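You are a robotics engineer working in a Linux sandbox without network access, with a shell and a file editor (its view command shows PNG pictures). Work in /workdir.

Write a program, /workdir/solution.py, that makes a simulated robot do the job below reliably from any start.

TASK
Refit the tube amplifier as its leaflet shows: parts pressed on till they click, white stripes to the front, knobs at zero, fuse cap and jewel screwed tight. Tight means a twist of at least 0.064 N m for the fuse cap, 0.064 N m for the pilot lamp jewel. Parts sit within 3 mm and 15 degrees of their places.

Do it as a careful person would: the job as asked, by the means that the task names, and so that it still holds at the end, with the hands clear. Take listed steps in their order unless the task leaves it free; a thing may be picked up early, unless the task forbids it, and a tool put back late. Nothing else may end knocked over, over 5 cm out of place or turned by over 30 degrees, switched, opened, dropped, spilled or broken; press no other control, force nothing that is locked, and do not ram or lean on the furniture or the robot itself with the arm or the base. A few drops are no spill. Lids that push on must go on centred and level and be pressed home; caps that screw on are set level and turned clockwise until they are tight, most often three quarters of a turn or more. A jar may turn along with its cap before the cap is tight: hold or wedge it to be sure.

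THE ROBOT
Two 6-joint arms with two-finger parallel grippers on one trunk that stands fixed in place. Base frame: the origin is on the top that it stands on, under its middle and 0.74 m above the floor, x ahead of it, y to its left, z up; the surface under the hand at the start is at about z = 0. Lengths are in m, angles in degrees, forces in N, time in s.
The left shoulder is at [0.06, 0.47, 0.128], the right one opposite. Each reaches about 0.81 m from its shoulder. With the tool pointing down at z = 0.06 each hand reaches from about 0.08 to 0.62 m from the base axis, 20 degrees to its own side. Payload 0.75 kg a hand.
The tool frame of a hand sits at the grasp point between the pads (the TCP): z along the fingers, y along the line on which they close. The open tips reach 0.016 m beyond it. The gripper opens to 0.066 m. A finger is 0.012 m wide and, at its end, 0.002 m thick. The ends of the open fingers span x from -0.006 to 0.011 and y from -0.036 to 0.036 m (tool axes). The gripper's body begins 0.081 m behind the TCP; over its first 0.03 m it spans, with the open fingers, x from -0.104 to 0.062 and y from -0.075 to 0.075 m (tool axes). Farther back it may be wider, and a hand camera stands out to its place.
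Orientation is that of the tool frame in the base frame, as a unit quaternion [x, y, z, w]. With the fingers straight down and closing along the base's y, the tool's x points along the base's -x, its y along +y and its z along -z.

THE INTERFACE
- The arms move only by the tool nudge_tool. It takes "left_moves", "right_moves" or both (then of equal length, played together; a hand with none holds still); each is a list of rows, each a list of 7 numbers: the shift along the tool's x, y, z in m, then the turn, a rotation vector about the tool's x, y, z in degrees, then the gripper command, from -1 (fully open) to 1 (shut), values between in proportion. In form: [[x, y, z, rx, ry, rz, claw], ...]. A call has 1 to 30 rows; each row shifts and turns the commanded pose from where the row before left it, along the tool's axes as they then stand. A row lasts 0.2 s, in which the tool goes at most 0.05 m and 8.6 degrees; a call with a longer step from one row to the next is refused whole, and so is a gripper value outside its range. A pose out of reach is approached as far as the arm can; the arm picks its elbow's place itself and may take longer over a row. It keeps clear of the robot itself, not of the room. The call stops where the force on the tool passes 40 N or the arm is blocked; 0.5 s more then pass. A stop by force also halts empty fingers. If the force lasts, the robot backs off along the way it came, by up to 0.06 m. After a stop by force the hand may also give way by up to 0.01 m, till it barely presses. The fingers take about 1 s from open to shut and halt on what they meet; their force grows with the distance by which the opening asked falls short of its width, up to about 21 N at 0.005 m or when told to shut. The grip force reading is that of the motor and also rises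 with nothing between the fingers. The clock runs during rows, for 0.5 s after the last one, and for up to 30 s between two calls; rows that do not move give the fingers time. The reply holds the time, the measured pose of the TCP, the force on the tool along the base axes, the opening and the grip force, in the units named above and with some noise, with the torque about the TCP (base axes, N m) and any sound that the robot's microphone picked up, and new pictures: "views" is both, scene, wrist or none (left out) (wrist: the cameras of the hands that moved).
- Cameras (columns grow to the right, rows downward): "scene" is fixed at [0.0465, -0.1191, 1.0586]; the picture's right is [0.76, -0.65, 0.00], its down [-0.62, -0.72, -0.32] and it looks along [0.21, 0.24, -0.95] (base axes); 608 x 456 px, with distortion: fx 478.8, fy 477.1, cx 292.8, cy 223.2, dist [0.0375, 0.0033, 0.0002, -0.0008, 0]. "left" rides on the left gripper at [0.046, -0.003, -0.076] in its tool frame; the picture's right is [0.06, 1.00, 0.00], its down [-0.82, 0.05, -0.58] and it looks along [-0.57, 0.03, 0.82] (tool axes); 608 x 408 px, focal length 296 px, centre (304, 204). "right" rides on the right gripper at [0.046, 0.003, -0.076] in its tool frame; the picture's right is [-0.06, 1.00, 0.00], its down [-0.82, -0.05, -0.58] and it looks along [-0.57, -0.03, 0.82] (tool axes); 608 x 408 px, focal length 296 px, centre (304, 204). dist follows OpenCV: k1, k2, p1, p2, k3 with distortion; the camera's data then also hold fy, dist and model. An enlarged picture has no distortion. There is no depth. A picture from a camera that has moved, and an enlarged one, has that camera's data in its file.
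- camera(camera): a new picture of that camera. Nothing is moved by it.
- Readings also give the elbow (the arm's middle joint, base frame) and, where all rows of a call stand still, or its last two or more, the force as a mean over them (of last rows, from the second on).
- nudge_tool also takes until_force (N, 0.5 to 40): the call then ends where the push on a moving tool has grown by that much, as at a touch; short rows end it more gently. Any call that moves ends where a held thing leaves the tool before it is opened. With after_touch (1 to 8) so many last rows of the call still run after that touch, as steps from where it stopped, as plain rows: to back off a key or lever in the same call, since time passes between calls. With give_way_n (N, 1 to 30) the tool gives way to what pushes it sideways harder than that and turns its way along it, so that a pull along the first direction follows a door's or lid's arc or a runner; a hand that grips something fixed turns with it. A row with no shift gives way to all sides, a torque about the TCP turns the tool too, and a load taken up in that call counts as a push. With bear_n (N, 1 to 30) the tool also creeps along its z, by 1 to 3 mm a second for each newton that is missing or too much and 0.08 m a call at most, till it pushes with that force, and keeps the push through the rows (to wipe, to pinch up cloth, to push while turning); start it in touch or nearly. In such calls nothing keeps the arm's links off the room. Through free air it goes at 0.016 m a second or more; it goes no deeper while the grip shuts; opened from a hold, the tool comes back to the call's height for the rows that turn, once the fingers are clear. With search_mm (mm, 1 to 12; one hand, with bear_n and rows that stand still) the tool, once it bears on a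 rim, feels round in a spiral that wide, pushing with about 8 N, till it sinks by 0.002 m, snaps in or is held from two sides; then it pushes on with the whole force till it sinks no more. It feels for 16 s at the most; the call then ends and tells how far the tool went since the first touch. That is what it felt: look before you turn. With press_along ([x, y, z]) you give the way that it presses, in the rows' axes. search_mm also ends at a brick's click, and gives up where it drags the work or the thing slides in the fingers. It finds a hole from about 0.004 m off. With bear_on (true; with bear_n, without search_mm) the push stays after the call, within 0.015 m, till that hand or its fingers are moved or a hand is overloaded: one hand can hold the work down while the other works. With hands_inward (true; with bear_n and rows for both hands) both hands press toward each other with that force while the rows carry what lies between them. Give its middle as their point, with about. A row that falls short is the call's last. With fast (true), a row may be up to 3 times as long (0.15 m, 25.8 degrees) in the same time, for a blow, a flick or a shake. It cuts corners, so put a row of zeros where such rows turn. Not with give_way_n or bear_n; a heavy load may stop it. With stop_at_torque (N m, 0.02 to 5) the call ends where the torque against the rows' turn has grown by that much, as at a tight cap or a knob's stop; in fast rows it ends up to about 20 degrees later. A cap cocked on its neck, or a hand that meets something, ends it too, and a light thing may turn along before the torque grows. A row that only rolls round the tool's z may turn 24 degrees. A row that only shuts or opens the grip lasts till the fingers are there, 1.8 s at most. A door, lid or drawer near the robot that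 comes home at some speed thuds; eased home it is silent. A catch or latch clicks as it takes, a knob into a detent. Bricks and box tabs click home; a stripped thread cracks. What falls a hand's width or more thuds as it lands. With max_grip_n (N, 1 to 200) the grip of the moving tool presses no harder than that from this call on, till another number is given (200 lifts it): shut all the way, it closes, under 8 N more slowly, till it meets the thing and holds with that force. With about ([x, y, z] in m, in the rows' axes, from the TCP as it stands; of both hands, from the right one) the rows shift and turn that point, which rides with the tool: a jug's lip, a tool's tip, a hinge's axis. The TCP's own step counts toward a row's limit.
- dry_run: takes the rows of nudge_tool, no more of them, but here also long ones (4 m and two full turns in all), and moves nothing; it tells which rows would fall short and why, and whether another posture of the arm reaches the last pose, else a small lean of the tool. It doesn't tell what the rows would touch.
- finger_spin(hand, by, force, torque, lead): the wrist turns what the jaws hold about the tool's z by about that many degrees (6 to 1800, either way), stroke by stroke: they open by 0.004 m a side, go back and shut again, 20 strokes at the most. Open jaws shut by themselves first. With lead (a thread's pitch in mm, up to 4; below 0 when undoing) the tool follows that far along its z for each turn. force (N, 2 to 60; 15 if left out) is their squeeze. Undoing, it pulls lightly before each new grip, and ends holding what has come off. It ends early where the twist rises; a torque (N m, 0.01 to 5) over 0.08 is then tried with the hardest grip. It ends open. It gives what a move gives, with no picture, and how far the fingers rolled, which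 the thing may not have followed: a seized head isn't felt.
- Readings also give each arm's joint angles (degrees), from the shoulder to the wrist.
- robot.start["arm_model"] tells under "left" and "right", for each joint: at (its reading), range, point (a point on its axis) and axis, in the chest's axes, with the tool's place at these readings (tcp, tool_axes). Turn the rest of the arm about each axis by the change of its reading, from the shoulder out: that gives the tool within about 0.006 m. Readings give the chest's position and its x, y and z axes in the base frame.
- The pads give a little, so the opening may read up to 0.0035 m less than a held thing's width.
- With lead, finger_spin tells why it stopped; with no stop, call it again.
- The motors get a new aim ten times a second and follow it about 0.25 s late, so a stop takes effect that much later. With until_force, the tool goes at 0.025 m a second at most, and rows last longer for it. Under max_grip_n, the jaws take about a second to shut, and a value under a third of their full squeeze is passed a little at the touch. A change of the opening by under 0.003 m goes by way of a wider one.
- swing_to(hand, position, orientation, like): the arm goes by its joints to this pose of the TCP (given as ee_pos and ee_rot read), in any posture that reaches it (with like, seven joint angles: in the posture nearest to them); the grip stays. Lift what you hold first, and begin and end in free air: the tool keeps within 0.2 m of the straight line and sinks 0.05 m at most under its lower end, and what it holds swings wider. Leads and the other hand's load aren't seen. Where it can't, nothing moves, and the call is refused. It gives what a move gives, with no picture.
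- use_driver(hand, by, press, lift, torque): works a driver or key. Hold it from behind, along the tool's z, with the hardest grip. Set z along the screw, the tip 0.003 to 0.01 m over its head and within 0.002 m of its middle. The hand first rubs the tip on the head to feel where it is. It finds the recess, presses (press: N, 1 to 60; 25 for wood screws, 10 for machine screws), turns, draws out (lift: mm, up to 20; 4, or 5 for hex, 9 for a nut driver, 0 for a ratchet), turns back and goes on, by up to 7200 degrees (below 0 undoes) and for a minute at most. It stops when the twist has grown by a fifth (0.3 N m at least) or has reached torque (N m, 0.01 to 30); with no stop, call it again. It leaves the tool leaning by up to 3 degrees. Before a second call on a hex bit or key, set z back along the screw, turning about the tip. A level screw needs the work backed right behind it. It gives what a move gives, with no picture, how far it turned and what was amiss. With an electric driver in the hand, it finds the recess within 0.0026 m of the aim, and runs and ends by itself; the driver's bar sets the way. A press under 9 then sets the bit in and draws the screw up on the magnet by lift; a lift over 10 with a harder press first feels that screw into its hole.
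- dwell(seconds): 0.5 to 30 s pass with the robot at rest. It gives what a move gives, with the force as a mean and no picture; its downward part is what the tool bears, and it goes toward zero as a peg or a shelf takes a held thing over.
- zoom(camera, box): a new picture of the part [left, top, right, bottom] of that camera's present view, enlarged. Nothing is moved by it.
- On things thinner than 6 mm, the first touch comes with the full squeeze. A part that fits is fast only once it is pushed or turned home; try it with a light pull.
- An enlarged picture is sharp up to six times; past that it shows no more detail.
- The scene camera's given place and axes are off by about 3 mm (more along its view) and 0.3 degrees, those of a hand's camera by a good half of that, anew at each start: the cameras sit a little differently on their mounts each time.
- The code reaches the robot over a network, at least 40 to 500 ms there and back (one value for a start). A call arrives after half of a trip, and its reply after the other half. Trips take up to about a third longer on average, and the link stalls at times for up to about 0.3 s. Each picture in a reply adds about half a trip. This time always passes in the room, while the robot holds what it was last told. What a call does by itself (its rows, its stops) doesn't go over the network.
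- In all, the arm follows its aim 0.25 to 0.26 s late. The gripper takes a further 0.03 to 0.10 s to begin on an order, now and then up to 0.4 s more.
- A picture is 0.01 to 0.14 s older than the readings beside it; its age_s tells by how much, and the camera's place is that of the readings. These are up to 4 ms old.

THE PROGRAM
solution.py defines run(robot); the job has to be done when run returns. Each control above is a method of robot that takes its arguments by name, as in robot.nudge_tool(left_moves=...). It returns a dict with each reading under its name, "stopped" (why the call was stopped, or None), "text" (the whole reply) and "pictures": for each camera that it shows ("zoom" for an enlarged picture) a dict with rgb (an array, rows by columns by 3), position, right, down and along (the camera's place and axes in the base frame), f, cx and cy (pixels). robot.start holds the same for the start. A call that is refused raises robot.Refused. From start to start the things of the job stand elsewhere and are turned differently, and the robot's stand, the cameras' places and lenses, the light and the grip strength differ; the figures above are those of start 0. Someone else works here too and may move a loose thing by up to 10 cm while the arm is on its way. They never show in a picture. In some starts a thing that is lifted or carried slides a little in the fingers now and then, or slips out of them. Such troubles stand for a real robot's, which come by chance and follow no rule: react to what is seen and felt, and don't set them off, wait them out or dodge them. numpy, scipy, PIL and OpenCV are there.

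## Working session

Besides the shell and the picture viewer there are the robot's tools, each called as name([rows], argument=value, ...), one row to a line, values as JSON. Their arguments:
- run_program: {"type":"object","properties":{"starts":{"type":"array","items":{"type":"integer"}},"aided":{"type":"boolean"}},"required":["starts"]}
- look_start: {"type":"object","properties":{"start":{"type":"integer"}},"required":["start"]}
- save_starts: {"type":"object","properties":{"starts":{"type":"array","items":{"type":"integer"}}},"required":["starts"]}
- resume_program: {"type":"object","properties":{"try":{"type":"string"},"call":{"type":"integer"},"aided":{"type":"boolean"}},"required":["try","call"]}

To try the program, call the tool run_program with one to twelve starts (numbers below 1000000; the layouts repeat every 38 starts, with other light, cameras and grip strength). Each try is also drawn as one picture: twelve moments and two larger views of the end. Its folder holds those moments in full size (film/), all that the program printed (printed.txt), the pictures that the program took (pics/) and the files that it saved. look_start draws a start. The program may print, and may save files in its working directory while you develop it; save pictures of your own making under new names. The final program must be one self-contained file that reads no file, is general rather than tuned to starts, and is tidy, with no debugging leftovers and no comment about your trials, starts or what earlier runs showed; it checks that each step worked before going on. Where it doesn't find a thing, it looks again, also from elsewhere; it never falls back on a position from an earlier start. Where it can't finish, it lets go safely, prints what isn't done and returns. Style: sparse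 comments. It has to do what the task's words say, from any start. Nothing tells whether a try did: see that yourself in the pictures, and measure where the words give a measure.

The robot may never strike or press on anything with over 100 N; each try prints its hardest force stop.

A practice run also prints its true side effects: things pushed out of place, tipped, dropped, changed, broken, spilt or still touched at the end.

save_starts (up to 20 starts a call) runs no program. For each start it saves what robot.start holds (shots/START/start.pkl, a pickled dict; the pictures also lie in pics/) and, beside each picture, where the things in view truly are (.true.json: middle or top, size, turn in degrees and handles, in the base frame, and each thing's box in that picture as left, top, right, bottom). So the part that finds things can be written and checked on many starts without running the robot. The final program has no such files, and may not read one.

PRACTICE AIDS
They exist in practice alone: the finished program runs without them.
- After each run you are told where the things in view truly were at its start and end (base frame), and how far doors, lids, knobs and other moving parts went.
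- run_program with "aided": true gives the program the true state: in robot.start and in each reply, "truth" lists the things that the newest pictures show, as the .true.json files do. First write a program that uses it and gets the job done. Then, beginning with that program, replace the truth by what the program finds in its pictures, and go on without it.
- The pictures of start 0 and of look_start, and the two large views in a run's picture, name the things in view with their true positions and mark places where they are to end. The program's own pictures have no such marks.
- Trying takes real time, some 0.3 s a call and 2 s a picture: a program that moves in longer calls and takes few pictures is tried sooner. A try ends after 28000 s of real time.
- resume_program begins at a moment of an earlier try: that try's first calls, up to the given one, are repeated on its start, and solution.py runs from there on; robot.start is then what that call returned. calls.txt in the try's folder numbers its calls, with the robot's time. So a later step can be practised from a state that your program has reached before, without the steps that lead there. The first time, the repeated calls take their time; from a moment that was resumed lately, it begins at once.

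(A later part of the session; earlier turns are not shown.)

```bash
cd /workdir; cat src/a_geom.py src/b_print.py
```

```text
from collections import namedtuple
from functools import lru_cache

import cv2
import numpy as np
from scipy.ndimage import binary_dilation, label, median_filter
from scipy.spatial.transform import Rotation as Rot

inv, norm, rad, deg = np.linalg.inv, np.linalg.norm, np.radians, np.degrees
UP = np.array([0., 0, 1])


def rx(a):
    c, s = np.cos(a), np.sin(a)
    return np.array([[1, 0, 0], [0, c, -s], [0, s, c]])


def ry(a):
    c, s = np.cos(a), np.sin(a)
    return np.array([[c, 0, s], [0, 1, 0], [-s, 0, c]])


def rz(a):
    c, s = np.cos(a), np.sin(a)
    return np.array([[c, -s, 0], [s, c, 0], [0, 0, 1]])


def turn(v):
    return cv2.Rodrigues(np.array(v, float))[0]


def rotvec(R):
    v = np.array([R[2, 1] - R[1, 2], R[0, 2] - R[2, 0], R[1, 0] - R[0, 1]]) / 2
    s, c = norm(v), (np.trace(R) - 1) / 2
    if c < -.9:
        return Rot.from_matrix(R).as_rotvec()
    return v * np.arctan2(s, c) / s if s > 1e-12 else v


def swing(a, b):
    """The least turn that takes direction a to b."""
    axis = np.cross(a, b)
    return turn(axis * np.arctan2(norm(axis), a @ b) / (norm(axis) + 1e-12))


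def pose(R=np.eye(3), p=(0, 0, 0)):
    T = np.eye(4)
    T[:3, :3], T[:3, 3] = R, p
    return T


def shifted(T, x):
    return pose(turn(x[:3]) @ T[:3, :3], T[:3, 3] + x[3:])


def moved(T, d):
    return pose(T[:3, :3], T[:3, 3] + d)


def gap(A, B):
    return np.r_[rotvec(A[:3, :3] @ B[:3, :3].T), A[:3, 3] - B[:3, 3]]


def apply(T, X):
    return np.asarray(X) @ T[:3, :3].T + T[:3, 3]


def unit(v):
    return v / norm(v, axis=-1, keepdims=True)


def wrap(a):
    return (a + np.pi) % (2 * np.pi) - np.pi


def first(tries):
    return next((t for t in tries if t is not None), None)


def jacobian(f, x, h=1e-6):
    r = f(x)
    return r, np.stack([(f(x + h * e) - r) / h for e in np.eye(len(x))], 1)


def downward(yaw=0., pitch=0.):
    """Tool pointing down; a positive pitch swings the fingers away from the camera's side."""
    return rz(yaw) @ ry(np.pi - pitch)


# ---------------------------------------------------------------- arm geometry

LIMITS = rad([[-175, -104, 2, -175, -105, -175], [175, 70, 178, 175, 126, 175]])
UPPER, FORE, HAND = np.array([.0596, 0, .3]), .3, .1998


def shoulder(sign):
    return np.array([.06, -.47 * sign, .128])


def chain(sign, q):
    """Tool pose, elbow, wrist and the joint axes."""
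    A = rz(sign * q[0]) @ ry(q[1])
    B = A @ ry(q[2])
    C = B @ rz(sign * q[3]) @ ry(q[4])
    elbow = shoulder(sign) + A @ UPPER
    wrist = elbow + FORE * B[:, 2]
    axes = np.array([sign * UP, A[:, 1], A[:, 1], sign * B[:, 2], C[:, 1], sign * C[:, 2]])
    return pose(C @ rz(sign * q[5]), wrist + HAND * C[:, 2]), elbow, wrist, axes


def solve(sign, T, margin=rad(3)):
    """Joint angles for a tool pose, or None."""
    w = T[:3, 3] - HAND * T[:3, 2] - shoulder(sign)
    waist, upper, bend = np.arctan2(w[1], w[0]), norm(UPPER), np.arctan2(UPPER[0], UPPER[2])
    c = (w @ w - upper ** 2 - FORE ** 2) / (2 * upper * FORE)
    if abs(c) > .995:
        return None
    e = np.arccos(c)
    lift = np.arctan2(norm(w[:2]), w[2]) - np.arctan2(FORE * np.sin(e), upper + FORE * c) - bend
    M = (rz(waist) @ ry(lift + e + bend)).T @ T[:3, :3]
    q = np.array([sign * waist, lift, e + bend, sign * np.arctan2(M[1, 2], M[0, 2]),
                  np.arccos(np.clip(M[2, 2], -1, 1)), sign * np.arctan2(M[2, 1], -M[2, 0])])
    ok = (q > LIMITS[0] + margin).all() and (q < LIMITS[1] - margin).all()
    return q if ok and q[4] > rad(15) and abs(q[3]) < rad(115) else None


def weight_torque(sign, q):
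    T, elbow, wrist, axes = chain(sign, q)
    base = shoulder(sign)
    hand = .7 * apply(T, [-.01, 0, -.12])
    fore = .35 * (elbow + wrist)
    upper = .8 * (.3 * base + .7 * elbow)
    lever = np.array([0 * base, hand + fore + upper - 2.2 * base, hand + fore - 1.4 * elbow] + [hand - .7 * wrist] * 3)
    return 9.8 * (lever[:, 0] * axes[:, 1] - lever[:, 1] * axes[:, 0])


# Sections of a finger (mm): height above the TCP, span along x, thickness.
FINGER = np.array([(-16, -3.5, 8.5, 2), (0, -9, 14, 10), (20, -16, 21, 20), (45, -25, 30, 27), (55, -18, 22, 27), (75, -18, 22, 27)])
BODY = [(-18, 22, 75, 75), (42, 64, 12, 72), (-34, 64, 22, 97), (-110, -34, 26, 97), (-35, 35, 35, 150), (-35, 35, 35, 190)]


def finger(opening, side):
    h = np.r_[-16:44:4., 45, 55, 65, 75]
    x0, x1, thick = (np.interp(h, FINGER[:, 0], column)[:, None] for column in FINGER[:, 1:].T)
    along, across = np.array([0, .25, .5, .75, 1, 0, .25, .5, .75, 1, 0, 1]), np.repeat([0, 1, .5], [5, 5, 2])
    return np.stack(np.broadcast_arrays(x0 + (x1 - x0) * along, side * (500 * opening + thick * across), -h[:, None]), -1).reshape(-1, 3) / 1000


@lru_cache(64)
def hand_points(opening):
    plates = [[(x, y, -h) for x in np.linspace(x0, x1, int((x1 - x0) / 10) + 2) for y in np.linspace(-w, w, int(w / 5) + 2)]
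              for x0, x1, w, h in BODY]
    return np.concatenate([finger(opening, -1), finger(opening, 1), np.concatenate(plates) / 1000])


def arm_hulls(sign, q):
    T, elbow, wrist, _ = chain(sign, q)
    joints, cube = [shoulder(sign) * [1, 1, 0], shoulder(sign), elbow, wrist], corners([-.035] * 3, [.035] * 3)
    return [np.r_[a + cube, b + cube] for a, b in zip(joints, joints[1:])] + [apply(T, hand_points(.066))]


# ---------------------------------------------------------------- pictures

def lookup(image, U):
    flat = np.resize(U.astype(np.float32), (-(-U[..., 0].size // 1024), 1024, 2))
    out = cv2.remap(image, flat, None, cv2.INTER_LINEAR, borderMode=cv2.BORDER_REPLICATE)
    return out.reshape(-1, *image.shape[2:])[:U[..., 0].size].reshape(*U.shape[:-1], *image.shape[2:])


class View:
    """A picture with its camera; T is the camera's pose in the frame being worked in."""

    def __init__(self, pic, T, q=None):
        self.rgb, self.T, self.q = np.ascontiguousarray(pic['rgb'], np.uint8), T, q
        self.K = np.array([[pic['f'], 0, pic['cx'] - .5], [0, pic['f'], pic['cy'] - .5], [0, 0, 1]])
        self.floor = np.float32(.08 * np.percentile(self.grey[::4, ::4], 85) + 1)
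        self.blocks, self.wood = [], None
        self.open = np.ones((len(self.rgb) // 4 + 1, self.rgb.shape[1] // 4 + 1), np.uint8)

    def cover(self, points):
        """Leave out what lies behind the hull of these points."""
        hull = cv2.convexHull(np.int32(np.clip(self.project(points), -1e4, 1e4) / 4))
        cv2.fillConvexPoly(self.open, hull, 0)

    @property
    def grey(self):
        return cv2.transform(self.rgb.astype(np.float32), np.full((1, 3), 1 / 3))

    @lru_cache(12)
    def layer(self, level):
        return cv2.GaussianBlur(cv2.log(self.rgb + self.floor), (0, 0), 2 ** (level / 2))

    def sample(self, U, blur):
        """Logarithm of the colour at these pixels."""
        return lookup(self.layer(round(2 * np.log2(max(blur, .6)))), U)

    def project(self, X, T=None):
        T = self.T if T is None else T
        c = (np.asarray(X) - T[:3, 3]) @ T[:3, :3]
        return c[..., :2] / np.maximum(c[..., 2:], 1e-3) * self.K[0, 0] + self.K[:2, 2]

    def rays(self, U):
        U = (np.asarray(U) - self.K[:2, 2]) / self.K[0, 0]
        return unit(np.concatenate([U, np.ones_like(U[..., :1])], -1) @ self.T[:3, :3].T)

    def inside(self, U, margin=1):
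        return ((U >= margin) & (U <= np.array(self.rgb.shape[1::-1]) - 1 - margin)).all(-1)

    def shows(self, U):
        return self.inside(U) & (lookup(self.open, U / 4) > 0)


def reported(pic):
    return pose(Rot.from_matrix(np.array([pic['right'], pic['down'], pic['along']]).T).as_matrix(), pic['position'])


def enlarge(robot, camera, T, points, margin):
    """An enlarged picture of these points from a camera at pose T."""
    lens, c = robot.start['pictures'][camera], apply(inv(T), points)
    U = c[:, :2] / np.maximum(c[:, 2:], 1e-3) * lens['f'] + [lens['cx'], lens['cy']]
    size = np.array(lens['rgb'].shape[1::-1])
    half = size / 2 * np.clip((np.ptp(U, axis=0) * (1 + margin) / size).max(), 1 / 6, .98)
    middle = np.clip((U.min(0) + U.max(0)) / 2, half, size - half)
    return robot.zoom(camera=camera, box=[int(v) for v in np.r_[middle - half, middle + half]])['pictures']['zoom']


def corners(low, high):
    return np.array([[x, y, z] for x in (low[0], high[0]) for y in (low[1], high[1]) for z in (low[2], high[2])])


def vertex(y):
    return .5 * (y[0] - y[2]) / np.minimum(y[0] - 2 * y[1] + y[2], -1e-9)


# ---------------------------------------------------------------- the chassis and its print

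DECK = .056
DIALS, FRONT_ROW = [-125, -84, -43, -2, 39], 66
WORDS = [('POWER', -112.3, -28.3, 7.73), ('POWER', -52.3, -28.3, 7.73), ('RECTIFIER', 7.8, -28.35, 6.63),
         ('PREAMP', -112.2, 31.55, 7.3), ('PREAMP', -57.15, 31.55, 7.3), ('PREAMP', -2.1, 31.5, 7.3),
         ('FILTER', 57.7, 39.5, 7.58), ('FILTER', 115.6, 39.5, 7.58), ('GAIN', -125.1, 88.55, 7.2),
         ('BASS', -84.2, 88.55, 7.2), ('MIDDLE', -43.25, 88.55, 7.44), ('TREBLE', -2.3, 88.55, 7.44),
         ('VOLUME', 38.75, 88.4, 7.11), ('PILOT', 82.65, 88.4, 7.2), ('FUSE 2', 121.15, 88.45, 6.96)]
ARROWS = [(-112, -35.1), (-52, -35.1), (8, -35.1), (57.9, 32.75), (115.8, 32.75)]
ADVANCE = dict(zip('ABCDEFGILMNOPRSTUVW 012', [.722, .722, .722, .722, .667, .611, .778, .278, .611, .833, .722, .778,
                                               .667, .722, .667, .611, .722, .667, .944, .278, .556, .556, .556]))


def on_deck(u, v, h=0):
    """Chassis frame (m) from millimetres to the right, to the front and up from the deck's middle."""
    return np.array([-v, -u, h]) / 1000


def lettering(text, em):
    out = np.zeros((round(.7 * em), round(sum(ADVANCE[c] for c in text) * em)), np.float32)
    x = 0
    for c in text:
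        if c != ' ':
            glyph = cv2.putText(np.zeros((200, 200), np.uint8), c, (30, 160), cv2.FONT_HERSHEY_SIMPLEX, 5, 255, 25)
            a, b, w, h = cv2.boundingRect(glyph)
            i = round(x + em * (.01 if c in 'ATVW' else .04 if c in 'COGS012' else .067))
            j = round(x + em * (ADVANCE[c] - (.067 if c in 'IMNU' else .01 if c in 'ATVW' else .035)))
            out[:, i:j] = cv2.resize(glyph[b:b + h, a:a + w], (j - i, len(out)), interpolation=cv2.INTER_AREA) / 255
        x += ADVANCE[c] * em
    return out


class Print:
    """The white print on the deck, used to tell where a camera is."""
    U, V = 180, 125

    def __init__(self):
        s = 12
        sheet = np.zeros((2 * self.V * s, 2 * self.U * s), np.float32)

        def fill(points):
            cv2.fillConvexPoly(sheet, np.int32(np.round(((np.array(points) + [self.U, self.V]) * s - .5) * 16)), 1., shift=4)

        def write(text, u, v, em):
            w = lettering(text, em * s)
            x, y = round((u + self.U) * s - w.shape[1] / 2), round((v + self.V) * s - w.shape[0] / 2)
            sheet[y:y + w.shape[0], x:x + w.shape[1]] = w
            return w.shape[1] / s

        self.large, self.small = [], []
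        for text, u, v, em in WORDS:
            w = write(text, u, v, em)
            self.large.append((u, v, w / 2 + 1, 4))
            self.small += [(u + k * w / 4, v, w / 4 + .5, 3.8) for k in (-1, 1)]
        for u, v in ARROWS:
            fill([(u, v - 2.9), (u + 3.3, v + 2.7), (u - 3.3, v + 2.7)])
            self.small.append((u, v + .8, 5, 3))
        for u in DIALS:
            write('0', u - 14, 79.9, 6.9)
            write('10', u + 13.2, 79.9, 5.7)
            for k in range(-5, 6):
                d = np.array([np.sin(rad(27 * k)), -np.cos(rad(27 * k))])
                n, c, r = d[::-1] * [.45, -.45], np.array([u, FRONT_ROW + .05]), 14.5 if k % 5 else 15.6
                fill([c + 12.2 * d + n, c + r * d + n, c + r * d - n, c + 12.2 * d - n])
            self.large += [(u, 53, 13, 4.5), (u, 79.3, 17, 4.8)]
            self.small += [(u, 53.2, 8, 3.8), (u - 12.7, 64, 3.3, 8.5), (u + 12.7, 64, 3.3, 8.5),
                           (u - 12.4, 78.7, 4.8, 5), (u + 12.4, 78.7, 5, 5)]
        self.sheets = {k: cv2.GaussianBlur(cv2.resize(sheet, None, fx=k / s, fy=k / s, interpolation=cv2.INTER_AREA),
                                           (0, 0), max(.7, .45 * k)) for k in (1, 2, 4)}

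    @staticmethod
    def flatten(view, T, s, U, V):
        A = np.array([[0, -1 / s, V - .5 / s], [-1 / s, 0, U - .5 / s], [0, 0, 1000]]) / 1000
        H = view.K @ inv(T)[:3][:, [0, 1, 3]] @ A
        return cv2.warpPerspective(view.grey, H, (2 * U * s, 2 * V * s), flags=cv2.WARP_INVERSE_MAP | cv2.INTER_CUBIC), H

    def match(self, view, T, s, patches, reach, least):
        flat, H = self.flatten(view, T, s, self.U, self.V)
        r, X, U = int(np.ceil(reach * s)), [], []
        for u, v, a, b in patches:
            x0, x1, y0, y1 = [round(t * s) for t in (u - a + self.U, u + a + self.U, v - b + self.V, v + b + self.V)]
            h = H @ np.array([[x0, x1, x0, x1], [y0, y0, y1, y1], [1, 1, 1, 1]])
            if h[2].min() <= 0 or not view.inside((h[:2] / h[2]).T).all():
                continue
            m = cv2.matchTemplate(flat[y0 - r:y1 + r, x0 - r:x1 + r], self.sheets[s][y0:y1, x0:x1], cv2.TM_CCOEFF_NORMED)
            _, score, _, (j, k) = cv2.minMaxLoc(m)
            if score > least and 0 < j < 2 * r and 0 < k < 2 * r:
                c = np.array([x0 + x1 - 1, y0 + y1 - 1]) / 2
                h = H @ np.r_[c + [j - r + vertex(m[k, j - 1:j + 2]), k - r + vertex(m[k - 1:k + 2, j])], 1]
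                U.append(h[:2] / h[2])
                X.append(on_deck((c[0] + .5) / s - self.U, (c[1] + .5) / s - self.V))
        return np.array(X), np.array(U)

    def locate(self, view, guess, rough=False, doubt=None):
        """The camera's pose in the chassis frame with its covariance, or None."""
        stages = [(1, self.large, 16, .6, 1.5), (2, self.large, 6, .6, .7)] if rough else [(2, self.large, 5, .7, .5)]
        sigma = np.repeat(doubt or ([.05, .01] if rough else [.006, .002]), 3)
        T = guess
        for s, patches, reach, least, noise in stages + [(2, self.small, 2.5, .7, .3), (4, self.small, 1, .75, .12)]:
            X, U = self.match(view, T, s, patches, reach, least)
            if len(X) < (3 if patches is self.large else 5):
                if rough or patches is self.small:
                    return None
                continue
            noise *= (view.K[0, 0] / 296) ** .8
            for scale in (32, 16, 8, 4, 2, 2, 2):
                r, J = jacobian(lambda x: (view.project(X, shifted(T, x)) - U).ravel() / noise, np.zeros(6))
                miss = norm(r.reshape(-1, 2), axis=1)
                w = np.repeat((1 + (miss / scale) ** 2) ** -2, 2)
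                A = J.T @ (J * w[:, None])
                T = shifted(T, -np.linalg.solve(A + np.diag(sigma ** -2), J.T @ (w * r) + gap(T, guess) / sigma ** 2))
        good = (miss < 3).sum()
        if good < max(10 if rough else 5, .65 * len(miss)):
            return None
        return T, inv(A + np.diag(sigma ** -2) / 100), good

    def search(self, view):
        """Rough pose of the chassis in the view's frame."""
        def band(im):
            im = cv2.GaussianBlur(im, (0, 0), 2)
            return cv2.resize(im - cv2.GaussianBlur(im, (0, 0), 6), None, fx=.5, fy=.5, interpolation=cv2.INTER_AREA)

        marks, found, light = band(self.sheets[1][25:-25, 25:-25]), [], view.grey.mean()
        for yaw in range(-42, 43, 3):
            C = pose(rz(rad(yaw)), [.36, .03, DECK])
            flat = self.flatten(view, inv(C) @ view.T, 1, 340, 270)[0]
            ground = cv2.morphologyEx(flat, cv2.MORPH_OPEN, np.ones((5, 5)))
            thin = np.clip((flat - ground) / (np.abs(ground) + .12 * light), 0, .6)
            _, score, _, (j, k) = cv2.minMaxLoc(cv2.matchTemplate(band(thin), marks, cv2.TM_CCORR))
            found.append((score, C @ pose(p=on_deck(2 * j + 155 - 340, 2 * k + 100 - 270))))
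        return [C for _, C in sorted(found, key=lambda t: -t[0])[:4]]
```

```bash
cd /workdir; cat src/b_shape.py src/b_sight.py; cat tmp/nf.py
```

```text
# ---------------------------------------------------------------- shapes of the parts

# Colours as logarithms of the ratio to the bench's red, green and blue.
TINTS = dict(bench=(0, 0, 0), glass=(-.1, -.06, .04), steel=(-.12, -.1, -.04), lid=(-.05, .2, .55), hole=(-1.5, -1.3, -1.),
             dot=(-.7, -.45, -.05), black=(-1.5, -1.4, -1.2), sheen=(-1.1, -.85, -.45), cream=(.25, .42, .55),
             shade=(-.15, -.05, 0), red=(0, -1.6, -1.1), brass=(-.1, -.3, -1.), gold=(0, -.05, -.6),
             brown=(-.75, -1.3, -1.5), mica=(-.2, 0, .25), chrome=(-.8, -.6, -.3), plate=(-1., -.85, -.55),
             label=(.05, .15, .25), neck=(-.55, -.8, -.75), dusk=(-.9, -.8, -.6), rack=(-.35, -.55, -.55), rim=(-.5, -.9, -.95), stem=(-1.1, -.95, -.7))


class Shape:
    """A solid of revolution, from profiles that run upward: radius and height (mm), tint of the face that ends there."""

    def __init__(self, *profiles):
        faces = [(a[0], a[1], b[0], b[1] + .01 * (a[1] == b[1]), b[2]) for p in profiles for a, b in zip(p, p[1:])]
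        self.profiles = profiles
        self.faces = np.array([f[:4] for f in faces], float)
        self.names = np.array([f[4] for f in faces] + ['bench'])
        self.tints = np.array([TINTS[n] for n in self.names], np.float32)
        self.rings = np.array([a[:2] for p in profiles for a in p if a[0] > .5 and p[-1][2] != 'plate'], float)
        self.height, self.radius = self.rings[:, 1].max() / 1000, self.rings[:, 0].max() / 1000
        self.cache = {}

    def cast(self, eye, rays):
        """The face that each ray shows (-1 for none) and the distance to the first opaque one."""
        r0, h0, r1, h1 = self.faces.T
        k, d = (r1 - r0) / (h1 - h0), rays[:, :, None]
        r = r0 + k * (eye[2] - h0)
        a = d[:, 0] ** 2 + d[:, 1] ** 2 - (k * d[:, 2]) ** 2
        b = eye[0] * d[:, 0] + eye[1] * d[:, 1] - r * k * d[:, 2]
        square = b * b - a * (eye[0] ** 2 + eye[1] ** 2 - r * r)
        t = (np.array([-1, 1])[:, None, None] * np.sqrt(np.abs(square)) - b) / a
        s = (eye[2] + t * d[:, 2] - h0) / (h1 - h0)
        t = np.where((square > 0) & (s >= 0) & (s <= 1), t, np.inf).min(0)
        ranked = t + 1e4 * (self.names[:-1] == 'glass')
        return np.where(np.isfinite(t.min(1)), ranked.argmin(1), -1), ranked.min(1)

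    def edges(self, eye, spacing):
        """Points on the edges seen from an eye at [x, 0, z]: places, normals, faces on either side."""
        key = (round(eye[0] * 500), round(eye[2] * 500), round(spacing * 1e4))
        if key not in self.cache:
            eye, spacing = np.array([2. * key[0] + .01, 0, 2 * key[1]]), key[2] / 10
            X, D = [], []
            for r, h in self.rings:
                n = max(8, int(6.3 * r / spacing))
                a = (np.arange(n) + .5) * 2 * np.pi / n
                X.append(np.c_[r * np.cos(a), r * np.sin(a), h + 0 * a])
                D.append(np.c_[-np.sin(a), np.cos(a), 0 * a])
            for (r0, h0, r1, h1), name in zip(self.faces, self.names):
                c = (r0 + (r1 - r0) / (h1 - h0) * (eye[2] - h0)) / eye[0]
                if abs(c) < 1 and name != 'plate':
                    n = max(1, int(np.hypot(r1 - r0, h1 - h0) * np.hypot(eye[0], 30) / norm(eye) / spacing))
                    for s in np.sqrt(1 - c * c) * np.array([-1, 1]):
                        a, b = np.array([r0 * c, r0 * s, h0]), np.array([r1 * c, r1 * s, h1])
                        X.append(a + (b - a) * ((np.arange(n) + .5) / n)[:, None])
                        D.append(np.tile(b - a, (n, 1)))
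            run = np.concatenate([np.full(len(x), i) for i, x in enumerate(X)])
            X, D = np.concatenate(X), np.concatenate(D)
            N = unit(np.cross(X - eye, D))
            (a, near), (b, far) = (self.cast(eye, unit(X + e * N - eye)) for e in (-.03, .03))
            depth = norm(X - eye, axis=1)
            seen = (np.minimum(near, far) > depth - 2) & (self.names[a] != self.names[b])
            self.cache[key] = X[seen] / 1000, N[seen], a[seen], b[seen], run[seen]
        return self.cache[key]


PEG = [(0, 0), (4, 0, 'black'), (4, 14, 'black')]
SHAPES = dict(
    power=Shape(PEG + [(16.15, 14, 'brown'), (16.15, 33.3, 'brown'), (14.7, 33.3, 'rim'), (0, 33.3, 'neck')],
                [(7, 42), (7, 79.5, 'plate')], [(0, 80.5), (12.05, 80.5, 'mica')],
                [(11.5, 89.4), (8.3, 95.5, 'chrome'), (0, 98, 'chrome')],
                [(14.7, 33.3), (14.7, 91.5, 'glass'), (12.2, 96.7, 'glass'), (6, 100, 'glass'), (0, 101, 'glass')]),
    rectifier=Shape(PEG + [(16.15, 14, 'black'), (16.15, 33, 'black'), (14.5, 33, 'sheen'), (0, 33, 'dusk')],
                    [(6, 42), (6, 70, 'plate')], [(0, 71), (12.05, 71, 'mica')],
                    [(11.5, 80), (8.4, 86, 'chrome'), (0, 88.5, 'chrome')],
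                    [(14.5, 33), (19, 54, 'glass'), (14.3, 73, 'glass'), (13, 85, 'glass'), (7, 91, 'glass'), (0, 92, 'glass')]),
    capacitor=Shape(PEG + [(16, 14, 'black'), (16, 22, 'black'), (17.4, 22, 'steel'), (17.4, 74.5, 'steel'),
                           (15.9, 76, 'steel'), (6, 76, 'lid'), (0, 76, 'dot')]),
    preamp=Shape([(0, 16), (9.65, 16, 'mica')], [(6.5, 18), (6.5, 34.4, 'plate')], [(0, 35.4), (9.65, 35.4, 'mica')],
                 [(9.45, 42.2), (7, 47.7, 'chrome'), (0, 50.5, 'chrome')],
                 [(9.7, 7), (10.9, 9, 'glass'), (10.9, 45.5, 'glass'), (7, 51, 'glass'), (1.3, 53, 'glass'), (1.1, 57, 'glass')]),
    shield=Shape([(14.05, 0), (14.05, 63.3, 'steel'), (4.95, 63.3, 'lid'), (0, 63.3, 'hole')]),
    bulb=Shape([(4, 0), (4.55, .8, 'brass'), (4.55, 10, 'brass'), (1.25, 10, 'gold'), (.6, 18.3, 'stem'), (0, 18.3, 'stem')],
               [(6.2, 10), (6.2, 23, 'glass'), (4, 26.6, 'glass'), (0, 28, 'glass')]),
    fuse=Shape([(3.2, 0), (3.2, 6, 'steel'), (0, 6, 'dot')], [(3.2, 26), (3.2, 31.5, 'steel'), (2.65, 32, 'steel'), (0, 32, 'lid')],
               [(2.85, 6), (2.85, 26, 'glass')]),
    jewel=Shape([(11.6, 0), (11.6, 4, 'steel'), (11.9, 15.8, 'steel'), (10.4, 15.8, 'mica'), (10.4, 22.4, 'red'),
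                 (7.6, 27.6, 'red'), (3.8, 29.6, 'red'), (0, 30, 'red')]),
    cap=Shape([(11.2, 0), (11.2, 8.8, 'black'), (11.75, 8.8, 'black'), (11.75, 27.5, 'black'), (0, 27.5, 'sheen')]),
    knob=Shape([(11.3, 0), (11.3, 2.3, 'shade'), (10.3, 2.3, 'shade'), (10.25, 19.1, 'shade'), (0, 19.1, 'cream')]))
RACKED = dict(fuse=Shape([(0, 16), (3.7, 16, 'hole')], *SHAPES['fuse'].profiles[1:]),
              preamp=Shape([(0, 7), (7, 7, 'dusk')], *SHAPES['preamp'].profiles))


def facing(P, view):
    eye = apply(inv(P), view.T[:3, 3])
    return P @ pose(rz(np.arctan2(eye[1], eye[0]))), np.array([norm(eye[:2]), 0, eye[2]])


def agreement(seen, expected, blind):
    """How well colour steps across edges bear out the expected ones; blind edges may step either way."""
    size = np.sqrt((seen * seen).sum(-1))
    return np.where(blind, size, (seen * unit(expected + 1e-6)).sum(-1)) / (size + .18) - .35 * blind


class Outline:
    """The edges that a part at a pose should show in a view."""

    def __init__(self, view, shape, P, width, ground, lowest):
        F, eye = facing(P, view)
        X, N, a, b, _ = shape.edges(eye, min(1.5 * width, shape.radius / 3.5))
        self.view, self.X = view, apply(F, X)
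        self.U = view.project(self.X)
        self.normal = unit(view.project(self.X + 1e-4 * N @ F[:3, :3].T) - self.U)
        self.scale = view.K[0, 0] / norm(self.X.mean(0) - view.T[:3, 3])
        self.width = max(width * self.scale, 1.)
        clear = np.isin(shape.names, ('bench', 'glass'))
        tints = shape.tints + np.float32(TINTS[ground or 'bench']) * (clear | (shape.names == 'steel'))[:, None]
        self.expected = tints[b] - tints[a]
        strength = norm(self.expected, axis=1)
        self.blind = (strength < .3) | ((clear[a] | clear[b]) & (ground is None))
        self.weight = np.where(clear[a] & clear[b], .2, np.clip(strength, .4, 1)) * view.shows(self.U) * (X[:, 2] >= lowest)

    def motion(self, P, axes):
        """Pixels that each point moves for each of these twists about the pose."""
        arm = self.X - P[:3, 3]
        return np.stack([(self.view.project(self.X + 1e-4 * (np.cross(a[:3], arm) + a[3:])) - self.U) / 1e-4 for a in axes], -1)

    def score(self, shifts):
        U, n = self.U + shifts, self.normal * self.width
        seen = self.view.sample(U + n, .6 * self.width) - self.view.sample(U - n, .6 * self.width)
        return agreement(seen, self.expected, self.blind) @ self.weight


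def fit(views, shape, P, axes, ground=None, lowest=0., finest=.0003):
    """Move a pose along these twists (each as long as its doubt) until the part's edges meet the pictures'."""
    axes, x = np.array(axes, float), np.zeros(len(axes))
    widths = [w for w in (.0024, .0012, .0006, .0003) if finest <= w <= max(shape.radius / 3.5, .0006)]
    for level, width in enumerate(widths + widths[-1:]):
        Q = shifted(P, x @ axes)
        outlines = [Outline(v, shape, Q, width, ground, lowest) for v in views]
        total = sum(o.weight.sum() for o in outlines)
        if total < 3:
            return P, 0.
        moves = [o.motion(Q, axes) for o in outlines]
        J = np.concatenate([np.einsum('nik,ni->nk', m, o.normal) * np.sqrt(o.weight / total)[:, None] / o.width
                            for m, o in zip(moves, outlines)])
        values, basis = np.linalg.eigh(J.T @ J)
        step = np.minimum((.2 if level == len(widths) else .5) / np.sqrt(np.abs(values) + 1e-9), .6)
        reach = np.ceil(1.6 / step).astype(int) if level == 0 else np.full(len(x), 3 if len(x) < 4 else 2)
        grid = np.stack(np.meshgrid(*[np.arange(-n, n + 1) * s for n, s in zip(reach, step)]), -1).reshape(-1, len(x)) @ basis.T
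        grid = grid[norm(grid + x, axis=1) < (1.7 if level == 0 else 2.5)]
        score = np.concatenate([sum(o.score(np.einsum('nik,mk->mni', m, g)) for m, o in zip(moves, outlines))
                                for g in np.array_split(grid, len(grid) // 2000 + 1)]) / total
        rank = score - .012 * ((grid + x) ** 2).sum(1)
        near = np.exp((rank - rank.max()) / (.008 if level == len(widths) else 1e-6))
        x = x + near @ grid / near.sum()
    return shifted(P, x @ axes), float(score[rank.argmax()])


MARKS = dict(power=[((16.2, 17), (16.2, 31), 3, 1)], rectifier=[((16.2, 17), (16.2, 31), 3, 1)],
             capacitor=[((7.5, 76), (14.5, 76), 3, 0), ((17.5, 30), (17.5, 68), 3, 0)], knob=[((3.5, 19.1), (9, 19.1), 1.6, -1)])


def find_mark(views, kind, P):
    """The angle of the stripe or pointer in the part's frame, and how clear that is."""
    angles, total = np.arange(360) * np.pi / 180, np.zeros(360)
    out = np.c_[np.cos(angles), np.sin(angles), 0 * angles]
    side = np.cross(UP, out)
    for view in views:
        eye = apply(inv(P), view.T[:3, 3])
        for low, high, width, polarity in MARKS[kind]:
            r, h = np.linspace(low, high, 9).T / 1000
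            X = r[:, None, None] * out + h[:, None, None] * UP
            blur = .25e-3 * width * view.K[0, 0] / norm(eye - X.mean((0, 1)))
            U = [view.project(apply(P, X + k * width / 1000 * side)) for k in (-1.1, 0, 1.1)]
            left, middle, right = (view.sample(u, blur) for u in U)
            if polarity:
                ridge = np.minimum(polarity * (middle - left).mean(-1), polarity * (middle - right).mean(-1))
            else:
                ridge = np.sqrt(np.maximum(((middle - left) * (middle - right)).mean(-1), 0)) * 2
            ridge = np.percentile(np.clip(ridge, 0, None) * view.shows(U[1]), 35, axis=0)
            if low[0] == high[0]:
                ridge *= np.clip((unit(eye[:2] - r[0] * out[:, :2]) * out[:, :2]).sum(1) * 5 - (.5 if polarity else 2), 0, 1)
            total += ridge
    best = total.argmax()
    off = wrap(angles - angles[best])
    near = np.abs(off) < rad(14)
    weight = near * np.maximum(total - total[best] / 2, 1e-9)
    return angles[best] + weight @ off / weight.sum(), total[best] - total[np.abs(off) > rad(25)].max()
import sys; sys.path.insert(0,'/workdir/tools')
from kv import *
EPS=.035;LAM=0.;FINE=.00015;PRI=.012
@lru_cache(16)
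def crests(view,level,spread):
    sigma=2**(level/2);L=view.layer(level)
    gx,gy=(cv2.Sobel(L,-1,i,1-i,scale=sigma/3.2) for i in(1,0))
    one=np.ones((1,3));xx,yy,xy=(cv2.transform(a*b,one) for a,b in((gx,gx),(gy,gy),(gx,gy)))
    n=2*round(1.5*sigma)+1
    F=np.dstack([xx-yy,2*xy])/(cv2.dilate(xx+yy,np.ones((n,n)))+EPS**2)[...,None]
    if spread>sigma*.5: F=cv2.GaussianBlur(F,(0,0),spread)*np.float32(np.hypot(spread,.7*sigma)/(.7*sigma))
    return F
class O2(Outline):
    def score(self,shifts):
        v=self.view;level=round(2*np.log2(max(FINE*self.scale,.9)))
        F=lookup(crests(v,level,round(.5*self.width*2)/2),self.U+shifts);nx,ny=self.normal.T
        s=np.minimum(F[...,0]*(nx*nx-ny*ny)+F[...,1]*(2*nx*ny),1.)@self.w2
        return s+LAM*Outline.score(self,shifts) if LAM else s
def fit2(views,shape,P,axes,ground=None,lowest=0.,widths=(.0008,.0004,.0003)):
    axes,x=np.array(axes,float),np.zeros(len(axes))
    for level,width in enumerate(widths):
        Q=shifted(P,x@axes);outlines=[O2(v,shape,Q,width,ground,lowest) for v in views]
        for o in outlines: o.w2=np.where(o.weight>0,np.maximum(o.weight,.6),0)
        total=sum(o.w2.sum() for o in outlines)
        if total<3: return P,0.
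        moves=[o.motion(Q,axes) for o in outlines]
        J=np.concatenate([np.einsum('nik,ni->nk',m,o.normal)*np.sqrt(o.w2/total)[:,None]/o.width for m,o in zip(moves,outlines)])
        values,basis=np.linalg.eigh(J.T@J);last=level==len(widths)-1
        step=np.minimum((.2 if last else .5)/np.sqrt(np.abs(values)+1e-9),.6)
        reach=np.ceil(1.6/step).astype(int) if level==0 else np.full(len(x),3)
        grid=np.stack(np.meshgrid(*[np.arange(-n,n+1)*s for n,s in zip(reach,step)]),-1).reshape(-1,len(x))@basis.T
        grid=grid[norm(grid+x,axis=1)<(1.7 if level==0 else 2.5)]
        score=np.concatenate([sum(o.score((g@m.reshape(-1,len(x)).T).reshape(len(g),-1,2)) for m,o in zip(moves,outlines)) for g in np.array_split(grid,len(grid)//1000+1)])/total
        rank=score-PRI*((grid+x)**2).sum(1);near=np.exp((rank-rank.max())/(.008 if last else 1e-6));x=x+near@grid/near.sum()
    return shifted(P,x@axes),float(score[rank.argmax()])
def held_axes(kind,G):
    ax=list(SLIDE*[[.002],[.0007],[.003]])
    if kind not in SCREWED: ax.append(.05*np.r_[0,1,0,np.cross([0,1,0],G[:3,3]-UP*KINDS[kind].depth)])
    return ax
def pairs(run='027'):
    for dd in sorted(glob.glob(f'/workdir/runs/{run}_*')):
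        F=sorted(glob.glob(dd+'/k*'));fresh=False
        for a,b in zip(F,F[1:]):
            if '_ex_' in a: fresh=True
            if fresh and '_held_' in a:
                fresh=False
                if '_held_' in b: yield a,b
if __name__=='__main__':
    R={};t0=time.time();ims=[]
    for a,b in pairs():
        o=[]
        for f in(a,b):
            v,d=kload(f);k=d['kind'];v.open[:]=1
            P,s=fit2([v],SHAPES[k],d['P0'],held_axes(k,d['P0']));o.append(np.r_[(gap(P,d['P0'])*MM)[[1,3,4,5]],s])
        R.setdefault(k,[]).append(o)
        if k in sys.argv[1:]: ims.append(label_(over(v,SHAPES[k],[P]),f.split('start')[1][:7]+' %.2f'%s))
    for k,o in R.items():
        o=np.array(o);print('%-10s n%d'%(k,len(o)),'mean',o.mean((0,1)),'sd',o.std((0,1)),'diff',np.abs(o[:,0]-o[:,1]).mean(0)[:4],'maxdx %.1f'%np.abs(o[:,0,1]-o[:,1,1]).max())
    print(time.time()-t0)
    if ims: sheet(ims[:12],4,'tmp/a.png',1,crop=(130,0,480,340))
```

```bash
cd /workdir; cat src/c_arm.py src/d_cell.py
```

```text
# ---------------------------------------------------------------- the arms

# Unknowns of an arm: joint offsets, turn and shift of its camera, sag of the joints under weight.
SPREAD = np.r_[.015, .015, .02, .03, .03, .04, [.003] * 3, [.002] * 3, 1e-6, .002, .004, .004, .006, 1e-6]
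GIVE = rad([.5, .112, .17, 1., .55, 2.4])
SLACK, LOADED_SLACK = rad([.15, .18, .33, .12, .17, .19]), rad([0, .095, 0, 0, 0, 0])


class Trouble(Exception):
    pass


class Arm:
    def __init__(self, robot, side):
        self.robot, self.side, self.sign = robot, side, 1 if side == 'right' else -1
        self.errors = np.zeros(len(SPREAD))
        self.claw, self.bias, self.heard = -1., np.zeros(6), ''
        self.read(robot.start)
        self.aim = chain(self.sign, self.q - self.droop(self.q))[0]
        self.mount = inv(self.reading) @ reported(robot.start['pictures'][side])

    def read(self, reply):
        get = lambda key: np.array(reply[f'{self.side}_{key}'])
        self.reply, self.width, self.force = reply, float(get('width')), get('wrist_force')
        told, T = rad(np.delete(get('joint angles'), 2)), pose(Rot.from_quat(get('ee_rot')).as_matrix(), get('ee_pos'))

        def misfit(q):
            F, elbow = chain(self.sign, q)[:2]
            return np.r_[(q - told) / .0005, gap(F, T) / np.repeat([.0006, .0001], 3), (elbow - get('elbow')) / .0002]

        r, J = jacobian(misfit, told)
        self.q = told - np.linalg.lstsq(J, r, rcond=None)[0]
        self.reading = chain(self.sign, self.q)[0]

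    def tool(self, q=None, errors=None):
        """True tool pose at these joint readings."""
        q, e = self.q if q is None else q, self.errors if errors is None else errors
        return chain(self.sign, q + e[:6] + e[12:] * weight_torque(self.sign, q))[0]

    def eye(self, errors=None):
        return shifted(self.mount, (self.errors if errors is None else errors)[6:12])

    def joints(self, T, margin=rad(3)):
        """Joint readings that give this true tool pose, or None."""
        q = solve(self.sign, T, -rad(8))
        if q is not None:
            q = q - self.errors[:6] - self.errors[12:] * weight_torque(self.sign, q)
            if (q > LIMITS[0] + margin).all() and (q < LIMITS[1] - margin).all():
                return q

    def nearest(self, T, q):
        for _ in range(3):
            r, J = jacobian(lambda x: gap(chain(self.sign, x)[0], T), q)
            q = q - np.linalg.solve(J.T @ J + 1e-7 * np.eye(6), J.T @ r)
        return q

    def view(self, pic):
        q = self.nearest(reported(pic) @ inv(self.mount), self.q)
        view = View(pic, self.tool(q) @ self.eye(), q)
        for side in (-1, 1):
            view.cover(apply(self.tool(q), finger(self.width + .001, side)))
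        return view

    def look(self):
        return self.view(self.robot.camera(camera=self.side)['pictures'][self.side])

    def zoom(self, points, margin=.1):
        return self.view(enlarge(self.robot, self.side, self.tool() @ self.eye(), points, margin))

    def vantage(self, target, yaw, height=.33):
        """Joint readings from which the camera has this point in the part of its picture that the fingers leave free."""
        ray = rz(yaw) @ [np.sin(rad(13)), 0, -np.cos(rad(13))]
        eye = target + ray * (height - target[2]) / ray[2]
        for _ in range(50):
            R = swing(ray, unit(target - eye)) @ downward(yaw)
            T = pose(R, eye - R @ self.mount[:3, 3])
            q = self.joints(T, rad(8))
            if q is not None and T[0, 3] < .52:
                return q
            eye[:2] += .01 * unit(shoulder(self.sign)[:2] + [.2, .1 * self.sign] - eye[:2])

    def send(self, aims, **options):
        """Run through these aims (poses as the motors read them), a row each."""
        for i in range(0, len(aims), 30):
            rows, last = [], self.aim
            for T in aims[i:i + 30]:
                D = inv(last) @ T
                rows.append([*map(float, D[:3, 3]), *map(float, deg(rotvec(D[:3, :3]))), float(self.claw)])
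                last = T
            self.aim = last
            self.read(self.robot.nudge_tool(**{self.side + '_moves': rows}, **options))
            self.heard += ''.join(line for line in self.reply['text'].splitlines() if line.startswith('heard'))
            note(self)  #dev
            if self.reply['stopped']:
                self.aim = self.reading
                if 'stop_at_torque' in options:
                    return False
                raise Trouble(self.reply['stopped'])
        return True

    def droop(self, q):
        return weight_torque(self.sign, q) * GIVE

    def slack(self, q):
        return SLACK + LOADED_SLACK * np.abs(weight_torque(self.sign, q))

    def between(self, a, b, step):
        """Poses from joint angles a to b, a row apart."""
        d = gap(chain(self.sign, b)[0], chain(self.sign, a)[0])
        n = int(max(norm(d[3:]) / step, np.abs(b - a).max() / rad(8))) + 1
        while True:
            leg = [chain(self.sign, a + (b - a) * k / n)[0] for k in range(n + 1)]
            steps = np.array([gap(y, x) for x, y in zip(leg, leg[1:])])
            if norm(steps[:, 3:], axis=1).max() < .048 and norm(steps[:, :3], axis=1).max() < rad(8.4):
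                return leg[1:]
            n += 1

    def follow(self, path, step=.035, rest=0, free=True, push=0.):
        """Move through these joint readings, leading each joint by its friction."""
        aims, last, aimed = [], self.q, self.nearest(self.aim, self.q)
        start, lead, run = self.q, aimed - self.q + self.droop(self.q) - self.bias, np.zeros(6)
        for q in path:
            d = q - last
            going = np.abs(d) > rad(.02)
            run = np.where(going, np.where(d * run > 0, run + d, d), run)
            turned = np.where(going, np.sign(d) * self.slack(q), lead)
            if (np.abs(turned - lead) > self.slack(q)).any():
                aimed, before = aimed + (turned - lead) * .8, aimed
                aims += self.between(before, aimed, .035)
            lead, last, before = turned, q, aimed
            aimed = q + lead + self.bias - self.droop(q)
            aims += self.between(before, aimed, step)
        if push:
            J = jacobian(lambda x: chain(self.sign, x)[0][2, 3:], last)[1][0]
            aims += self.between(aimed, aimed - GIVE * J * push, .003)
        self.send(aims + aims[-1:] * rest)
        if free:
            slid = (np.abs(run) > rad(.15)) & (np.abs(self.q - start) > rad(.08)) | (run != 0) & (np.abs(run) < rad(1))
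            self.bias = self.bias + np.where(slid, .3, 0) * (last - self.q)
            offset = aimed - self.q + self.droop(self.q)
            self.bias = np.clip(self.bias, offset - 1.5 * self.slack(last), offset + 1.5 * self.slack(last))

    def line(self, T, step=.003, rest=1, **options):
        """Move the tool straight to this true pose."""
        start = self.tool()
        d = gap(T, start)
        n = int(max(norm(d[3:]) / .02, norm(d[:3]) / rad(8))) + 1
        path = [self.joints(shifted(start, d * k / n), -rad(2)) for k in range(1, n + 1)]
        if path[-1] is None:
            raise Trouble('out of reach')
        self.follow([q for q in path if q is not None], step, rest, **options)

    def column(self, T, height):
        """Joint readings from this pose straight up to a height, leaning outward where the reach runs out."""
        axis, path = np.cross(unit((T[:3, 3] - shoulder(self.sign)) * [1, 1, 0]), UP), []
        for z in np.linspace(T[2, 3], height, int(abs(height - T[2, 3]) / .025) + 2):
            path.append(first(self.joints(pose(turn(axis * rad(lean)) @ T[:3, :3], [*T[:2, 3], z]), -rad(1)) for lean in range(0, 70, 2)))
            if path[-1] is None:
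                return None
        return path

    def align(self, T, tip, within):
        """Bring a point of the tool to its place in this pose; the last bit is taken up in the wrist."""
        goal = apply(T, tip)
        for k in range(9):
            miss = apply(self.tool(), tip) - goal
            if norm(miss[:2]) < within * (1 + k / 8) and abs(miss[2]) < .002:
                return
            q = self.joints(T, -rad(2))
            if q is None or norm(miss[:2]) > .003 or norm(gap(self.tool(), T)[:2]) > rad(1.2):
                self.line(T)
                continue
            kept = 1 if abs(miss[2]) > .002 else 3
            q[:kept] = self.q[:kept]
            for _ in range(2):
                miss, J = jacobian(lambda x: apply(self.tool(x), tip) - goal, q)
                q[3:5] -= np.linalg.lstsq(J[:2, 3:5], miss[:2], rcond=None)[0]
            self.follow([np.where(np.abs(q - self.q) * .25 < .6 * within, self.q, q)], .003, 1)

    def lower(self, tip, height, push=0.):
        """Move straight down till a point of the tool is at this height; gives how far it stays above."""
        above = lambda: apply(self.tool(), tip)[2] - height
        self.line(moved(self.tool(), -UP * max(above(), .0005)), rest=2 if push else 1, free=False, push=push)
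        return above()

    def relax(self):
        self.send(self.between(self.nearest(self.aim, self.q), self.q + self.bias - self.droop(self.q), .004))

    def roll(self, angle, step=8, **options):
        """Turn clockwise about the tool's axis by the last joint alone; tells whether it went the whole way."""
        start, n = self.aim, int(abs(angle) / rad(step)) + 1
        return self.send([start @ pose(rz(angle * k / n)) for k in range(1, n + 1)], **options)

    def grip(self, opening, **options):
        self.claw = float(np.clip(1 - 2 * opening / .066, -1, 1))
        self.send([self.aim], **options)

PARKED, AWAY = rad([10, -30, 110, 0, 85, 10]), rad([-50, -45, 105, 0, 85, 0])
# Yaw and pitch of the hand, distance and slant of its camera, and the point of the deck that it looks at.
POSTURES = [(0, 10, .3, 25, 0, 0), (-60, 20, .24, 25, 0, .04), (-100, -5, .24, 20, -.03, .06), (-50, -20, .22, 5, -.03, .06),
            (20, 25, .24, 40, -.02, .04), (-30, 45, .26, 60, -.02, .02), (-70, 5, .19, 15, -.04, .09), (10, -5, .19, 10, -.05, .09)]
LANES = (.38, .17), (-.28, -.07)


class Cell:
    """Both arms and the chassis, fitted to the pictures of its print."""

    def __init__(self, robot):
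        self.robot, self.print = robot, Print()
        self.arms = [Arm(robot, 'left'), Arm(robot, 'right')]
        self.chassis, self.sightings = None, []

    def sight(self, arm, view, rough=False):
        guesses = self.print.search(view) if self.chassis is None else [self.chassis]
        if rough and self.chassis is not None:
            guesses = guesses + self.print.search(view)
        for C in guesses:
            found = self.print.locate(view, inv(C) @ view.T, rough)
            if found:
                T, cov, _ = found
                whiten = np.linalg.cholesky(inv(4 * cov + np.diag(np.repeat([.001, .0003], 3) ** 2))).T
                self.sightings.append((arm, view.q, T, whiten))
                if self.chassis is None:
                    C = view.T @ inv(T)
                    self.chassis = pose(rz(np.arctan2(C[1, 0], C[0, 0])), [*C[:2, 3], DECK])
                return T

    def calibrate(self):
        spread = np.r_[1, 1, 1, SPREAD, SPREAD]
        C = self.chassis
        x = np.r_[C[:2, 3], np.arctan2(C[1, 0], C[0, 0]), self.arms[0].errors, self.arms[1].errors]
        n = len(SPREAD)
        for _ in range(3):
            A, b = np.diag(spread ** -2), x / spread ** 2
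            for arm, q, T, whiten in self.sightings:
                k = np.r_[0:3, 3 + n * self.arms.index(arm) + np.arange(n)]
                r, J = jacobian(lambda y: whiten @ gap(
                    inv(pose(rz(y[2]), [*y[:2], DECK])) @ arm.tool(q, y[3:]) @ arm.eye(y[3:]), T), x[k])
                w = 1 / (1 + r @ r / 25) if _ else 1
                A[np.ix_(k, k)] += w * J.T @ J
                b[k] += w * J.T @ r
            x = x - np.linalg.solve(A, b)
        self.chassis = pose(rz(x[2]), [*x[:2], DECK])
        self.arms[0].errors, self.arms[1].errors = x[3:3 + n], x[3 + n:]
        self.cov = inv(A)

    def learn(self):
        """Views of the chassis from many postures, by which the arms are calibrated."""
        views = []
        for arm in self.arms:
            arm.follow([PARKED])
        for arm in self.arms:
            for yaw, pitch, distance, slant, x, y in POSTURES:
                target = apply(pose(p=[.35, .03, DECK]) if self.chassis is None else self.chassis, [x, -arm.sign * y, 0])
                yaw = rad(-arm.sign * yaw)
                R = downward(yaw, rad(pitch))
                p = target - distance * rz(yaw) @ [np.sin(rad(slant)), 0, -np.cos(rad(slant))] - R @ arm.mount[:3, 3]
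                p[2] = max(p[2], .17)
                inward = unit((shoulder(arm.sign) - p) * [1, 1, 0])
                q = first(arm.joints(pose(R, p + k * .01 * inward)) for k in range(30))
                if q is not None:
                    arm.follow([q], rest=4)
                    views.append((arm, arm.look()))
                    if self.sight(*views[-1], True) is not None:
                        self.calibrate()
            arm.follow([PARKED])
        return views

    def survey(self, taken=()):
        """Views of the whole bench from both hands and from the fixed camera."""
        taken = list(taken)
        for arm, lanes in zip(self.arms, LANES):
            for j, y in enumerate(lanes):
                for x in (.13, .22, .31, .4, .5, .6)[::1 - 2 * j]:
                    q = arm.vantage(np.array([x, y, 0]), rad(25 * j) * arm.sign)
                    if q is not None:
                        arm.follow([q], rest=3)
                        taken.append((arm, arm.look()))
                        self.sight(*taken[-1])
            arm.follow([AWAY])
        self.calibrate()
        for arm, view in taken:
            view.T = arm.tool(view.q) @ arm.eye()
        cameras = [[view for owner, view in taken if owner is arm] for arm in self.arms] + [self.overview()]
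        for views in filter(None, cameras):
            wood = bench_hue(views)
            for view in views:
                view.wood = wood
        return sum(cameras, [])

    def overview(self):
        """Enlarged pictures from the fixed camera, placed by the print on the deck."""
        def tile(points):
            pic = enlarge(self.robot, 'scene', reported(self.robot.start['pictures']['scene']), points, 0)
            return View(pic, reported(pic))

        deck = tile(apply(self.chassis, corners([-.095, -.15, 0], [.095, .15, 0])))
        found = first(self.print.locate(deck, inv(self.chassis) @ deck.T, rough, [.006, .004]) for rough in (False, True))
        if found is None:
            return []
        mend = self.chassis @ found[0] @ inv(deck.T)
        views = [deck] + [tile(corners([x, y, 0], [x + .21, y + .31, .05])) for x in (.06, .27, .48) for y in (-.38, -.07, .24)]
        for view in views:
            view.T = mend @ view.T
            for arm in self.arms:
                for hull in arm_hulls(arm.sign, arm.q):
                    view.cover(hull)
        return views

    def offset(self, arm):
        """How far the chassis, as this hand now sees it, lies from where it is reckoned; None if the print is not seen."""
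        view = arm.look()
        keep('wide', view)  #dev
        T = self.sight(arm, view)
        return None if T is None else view.T @ inv(self.chassis @ T)
```

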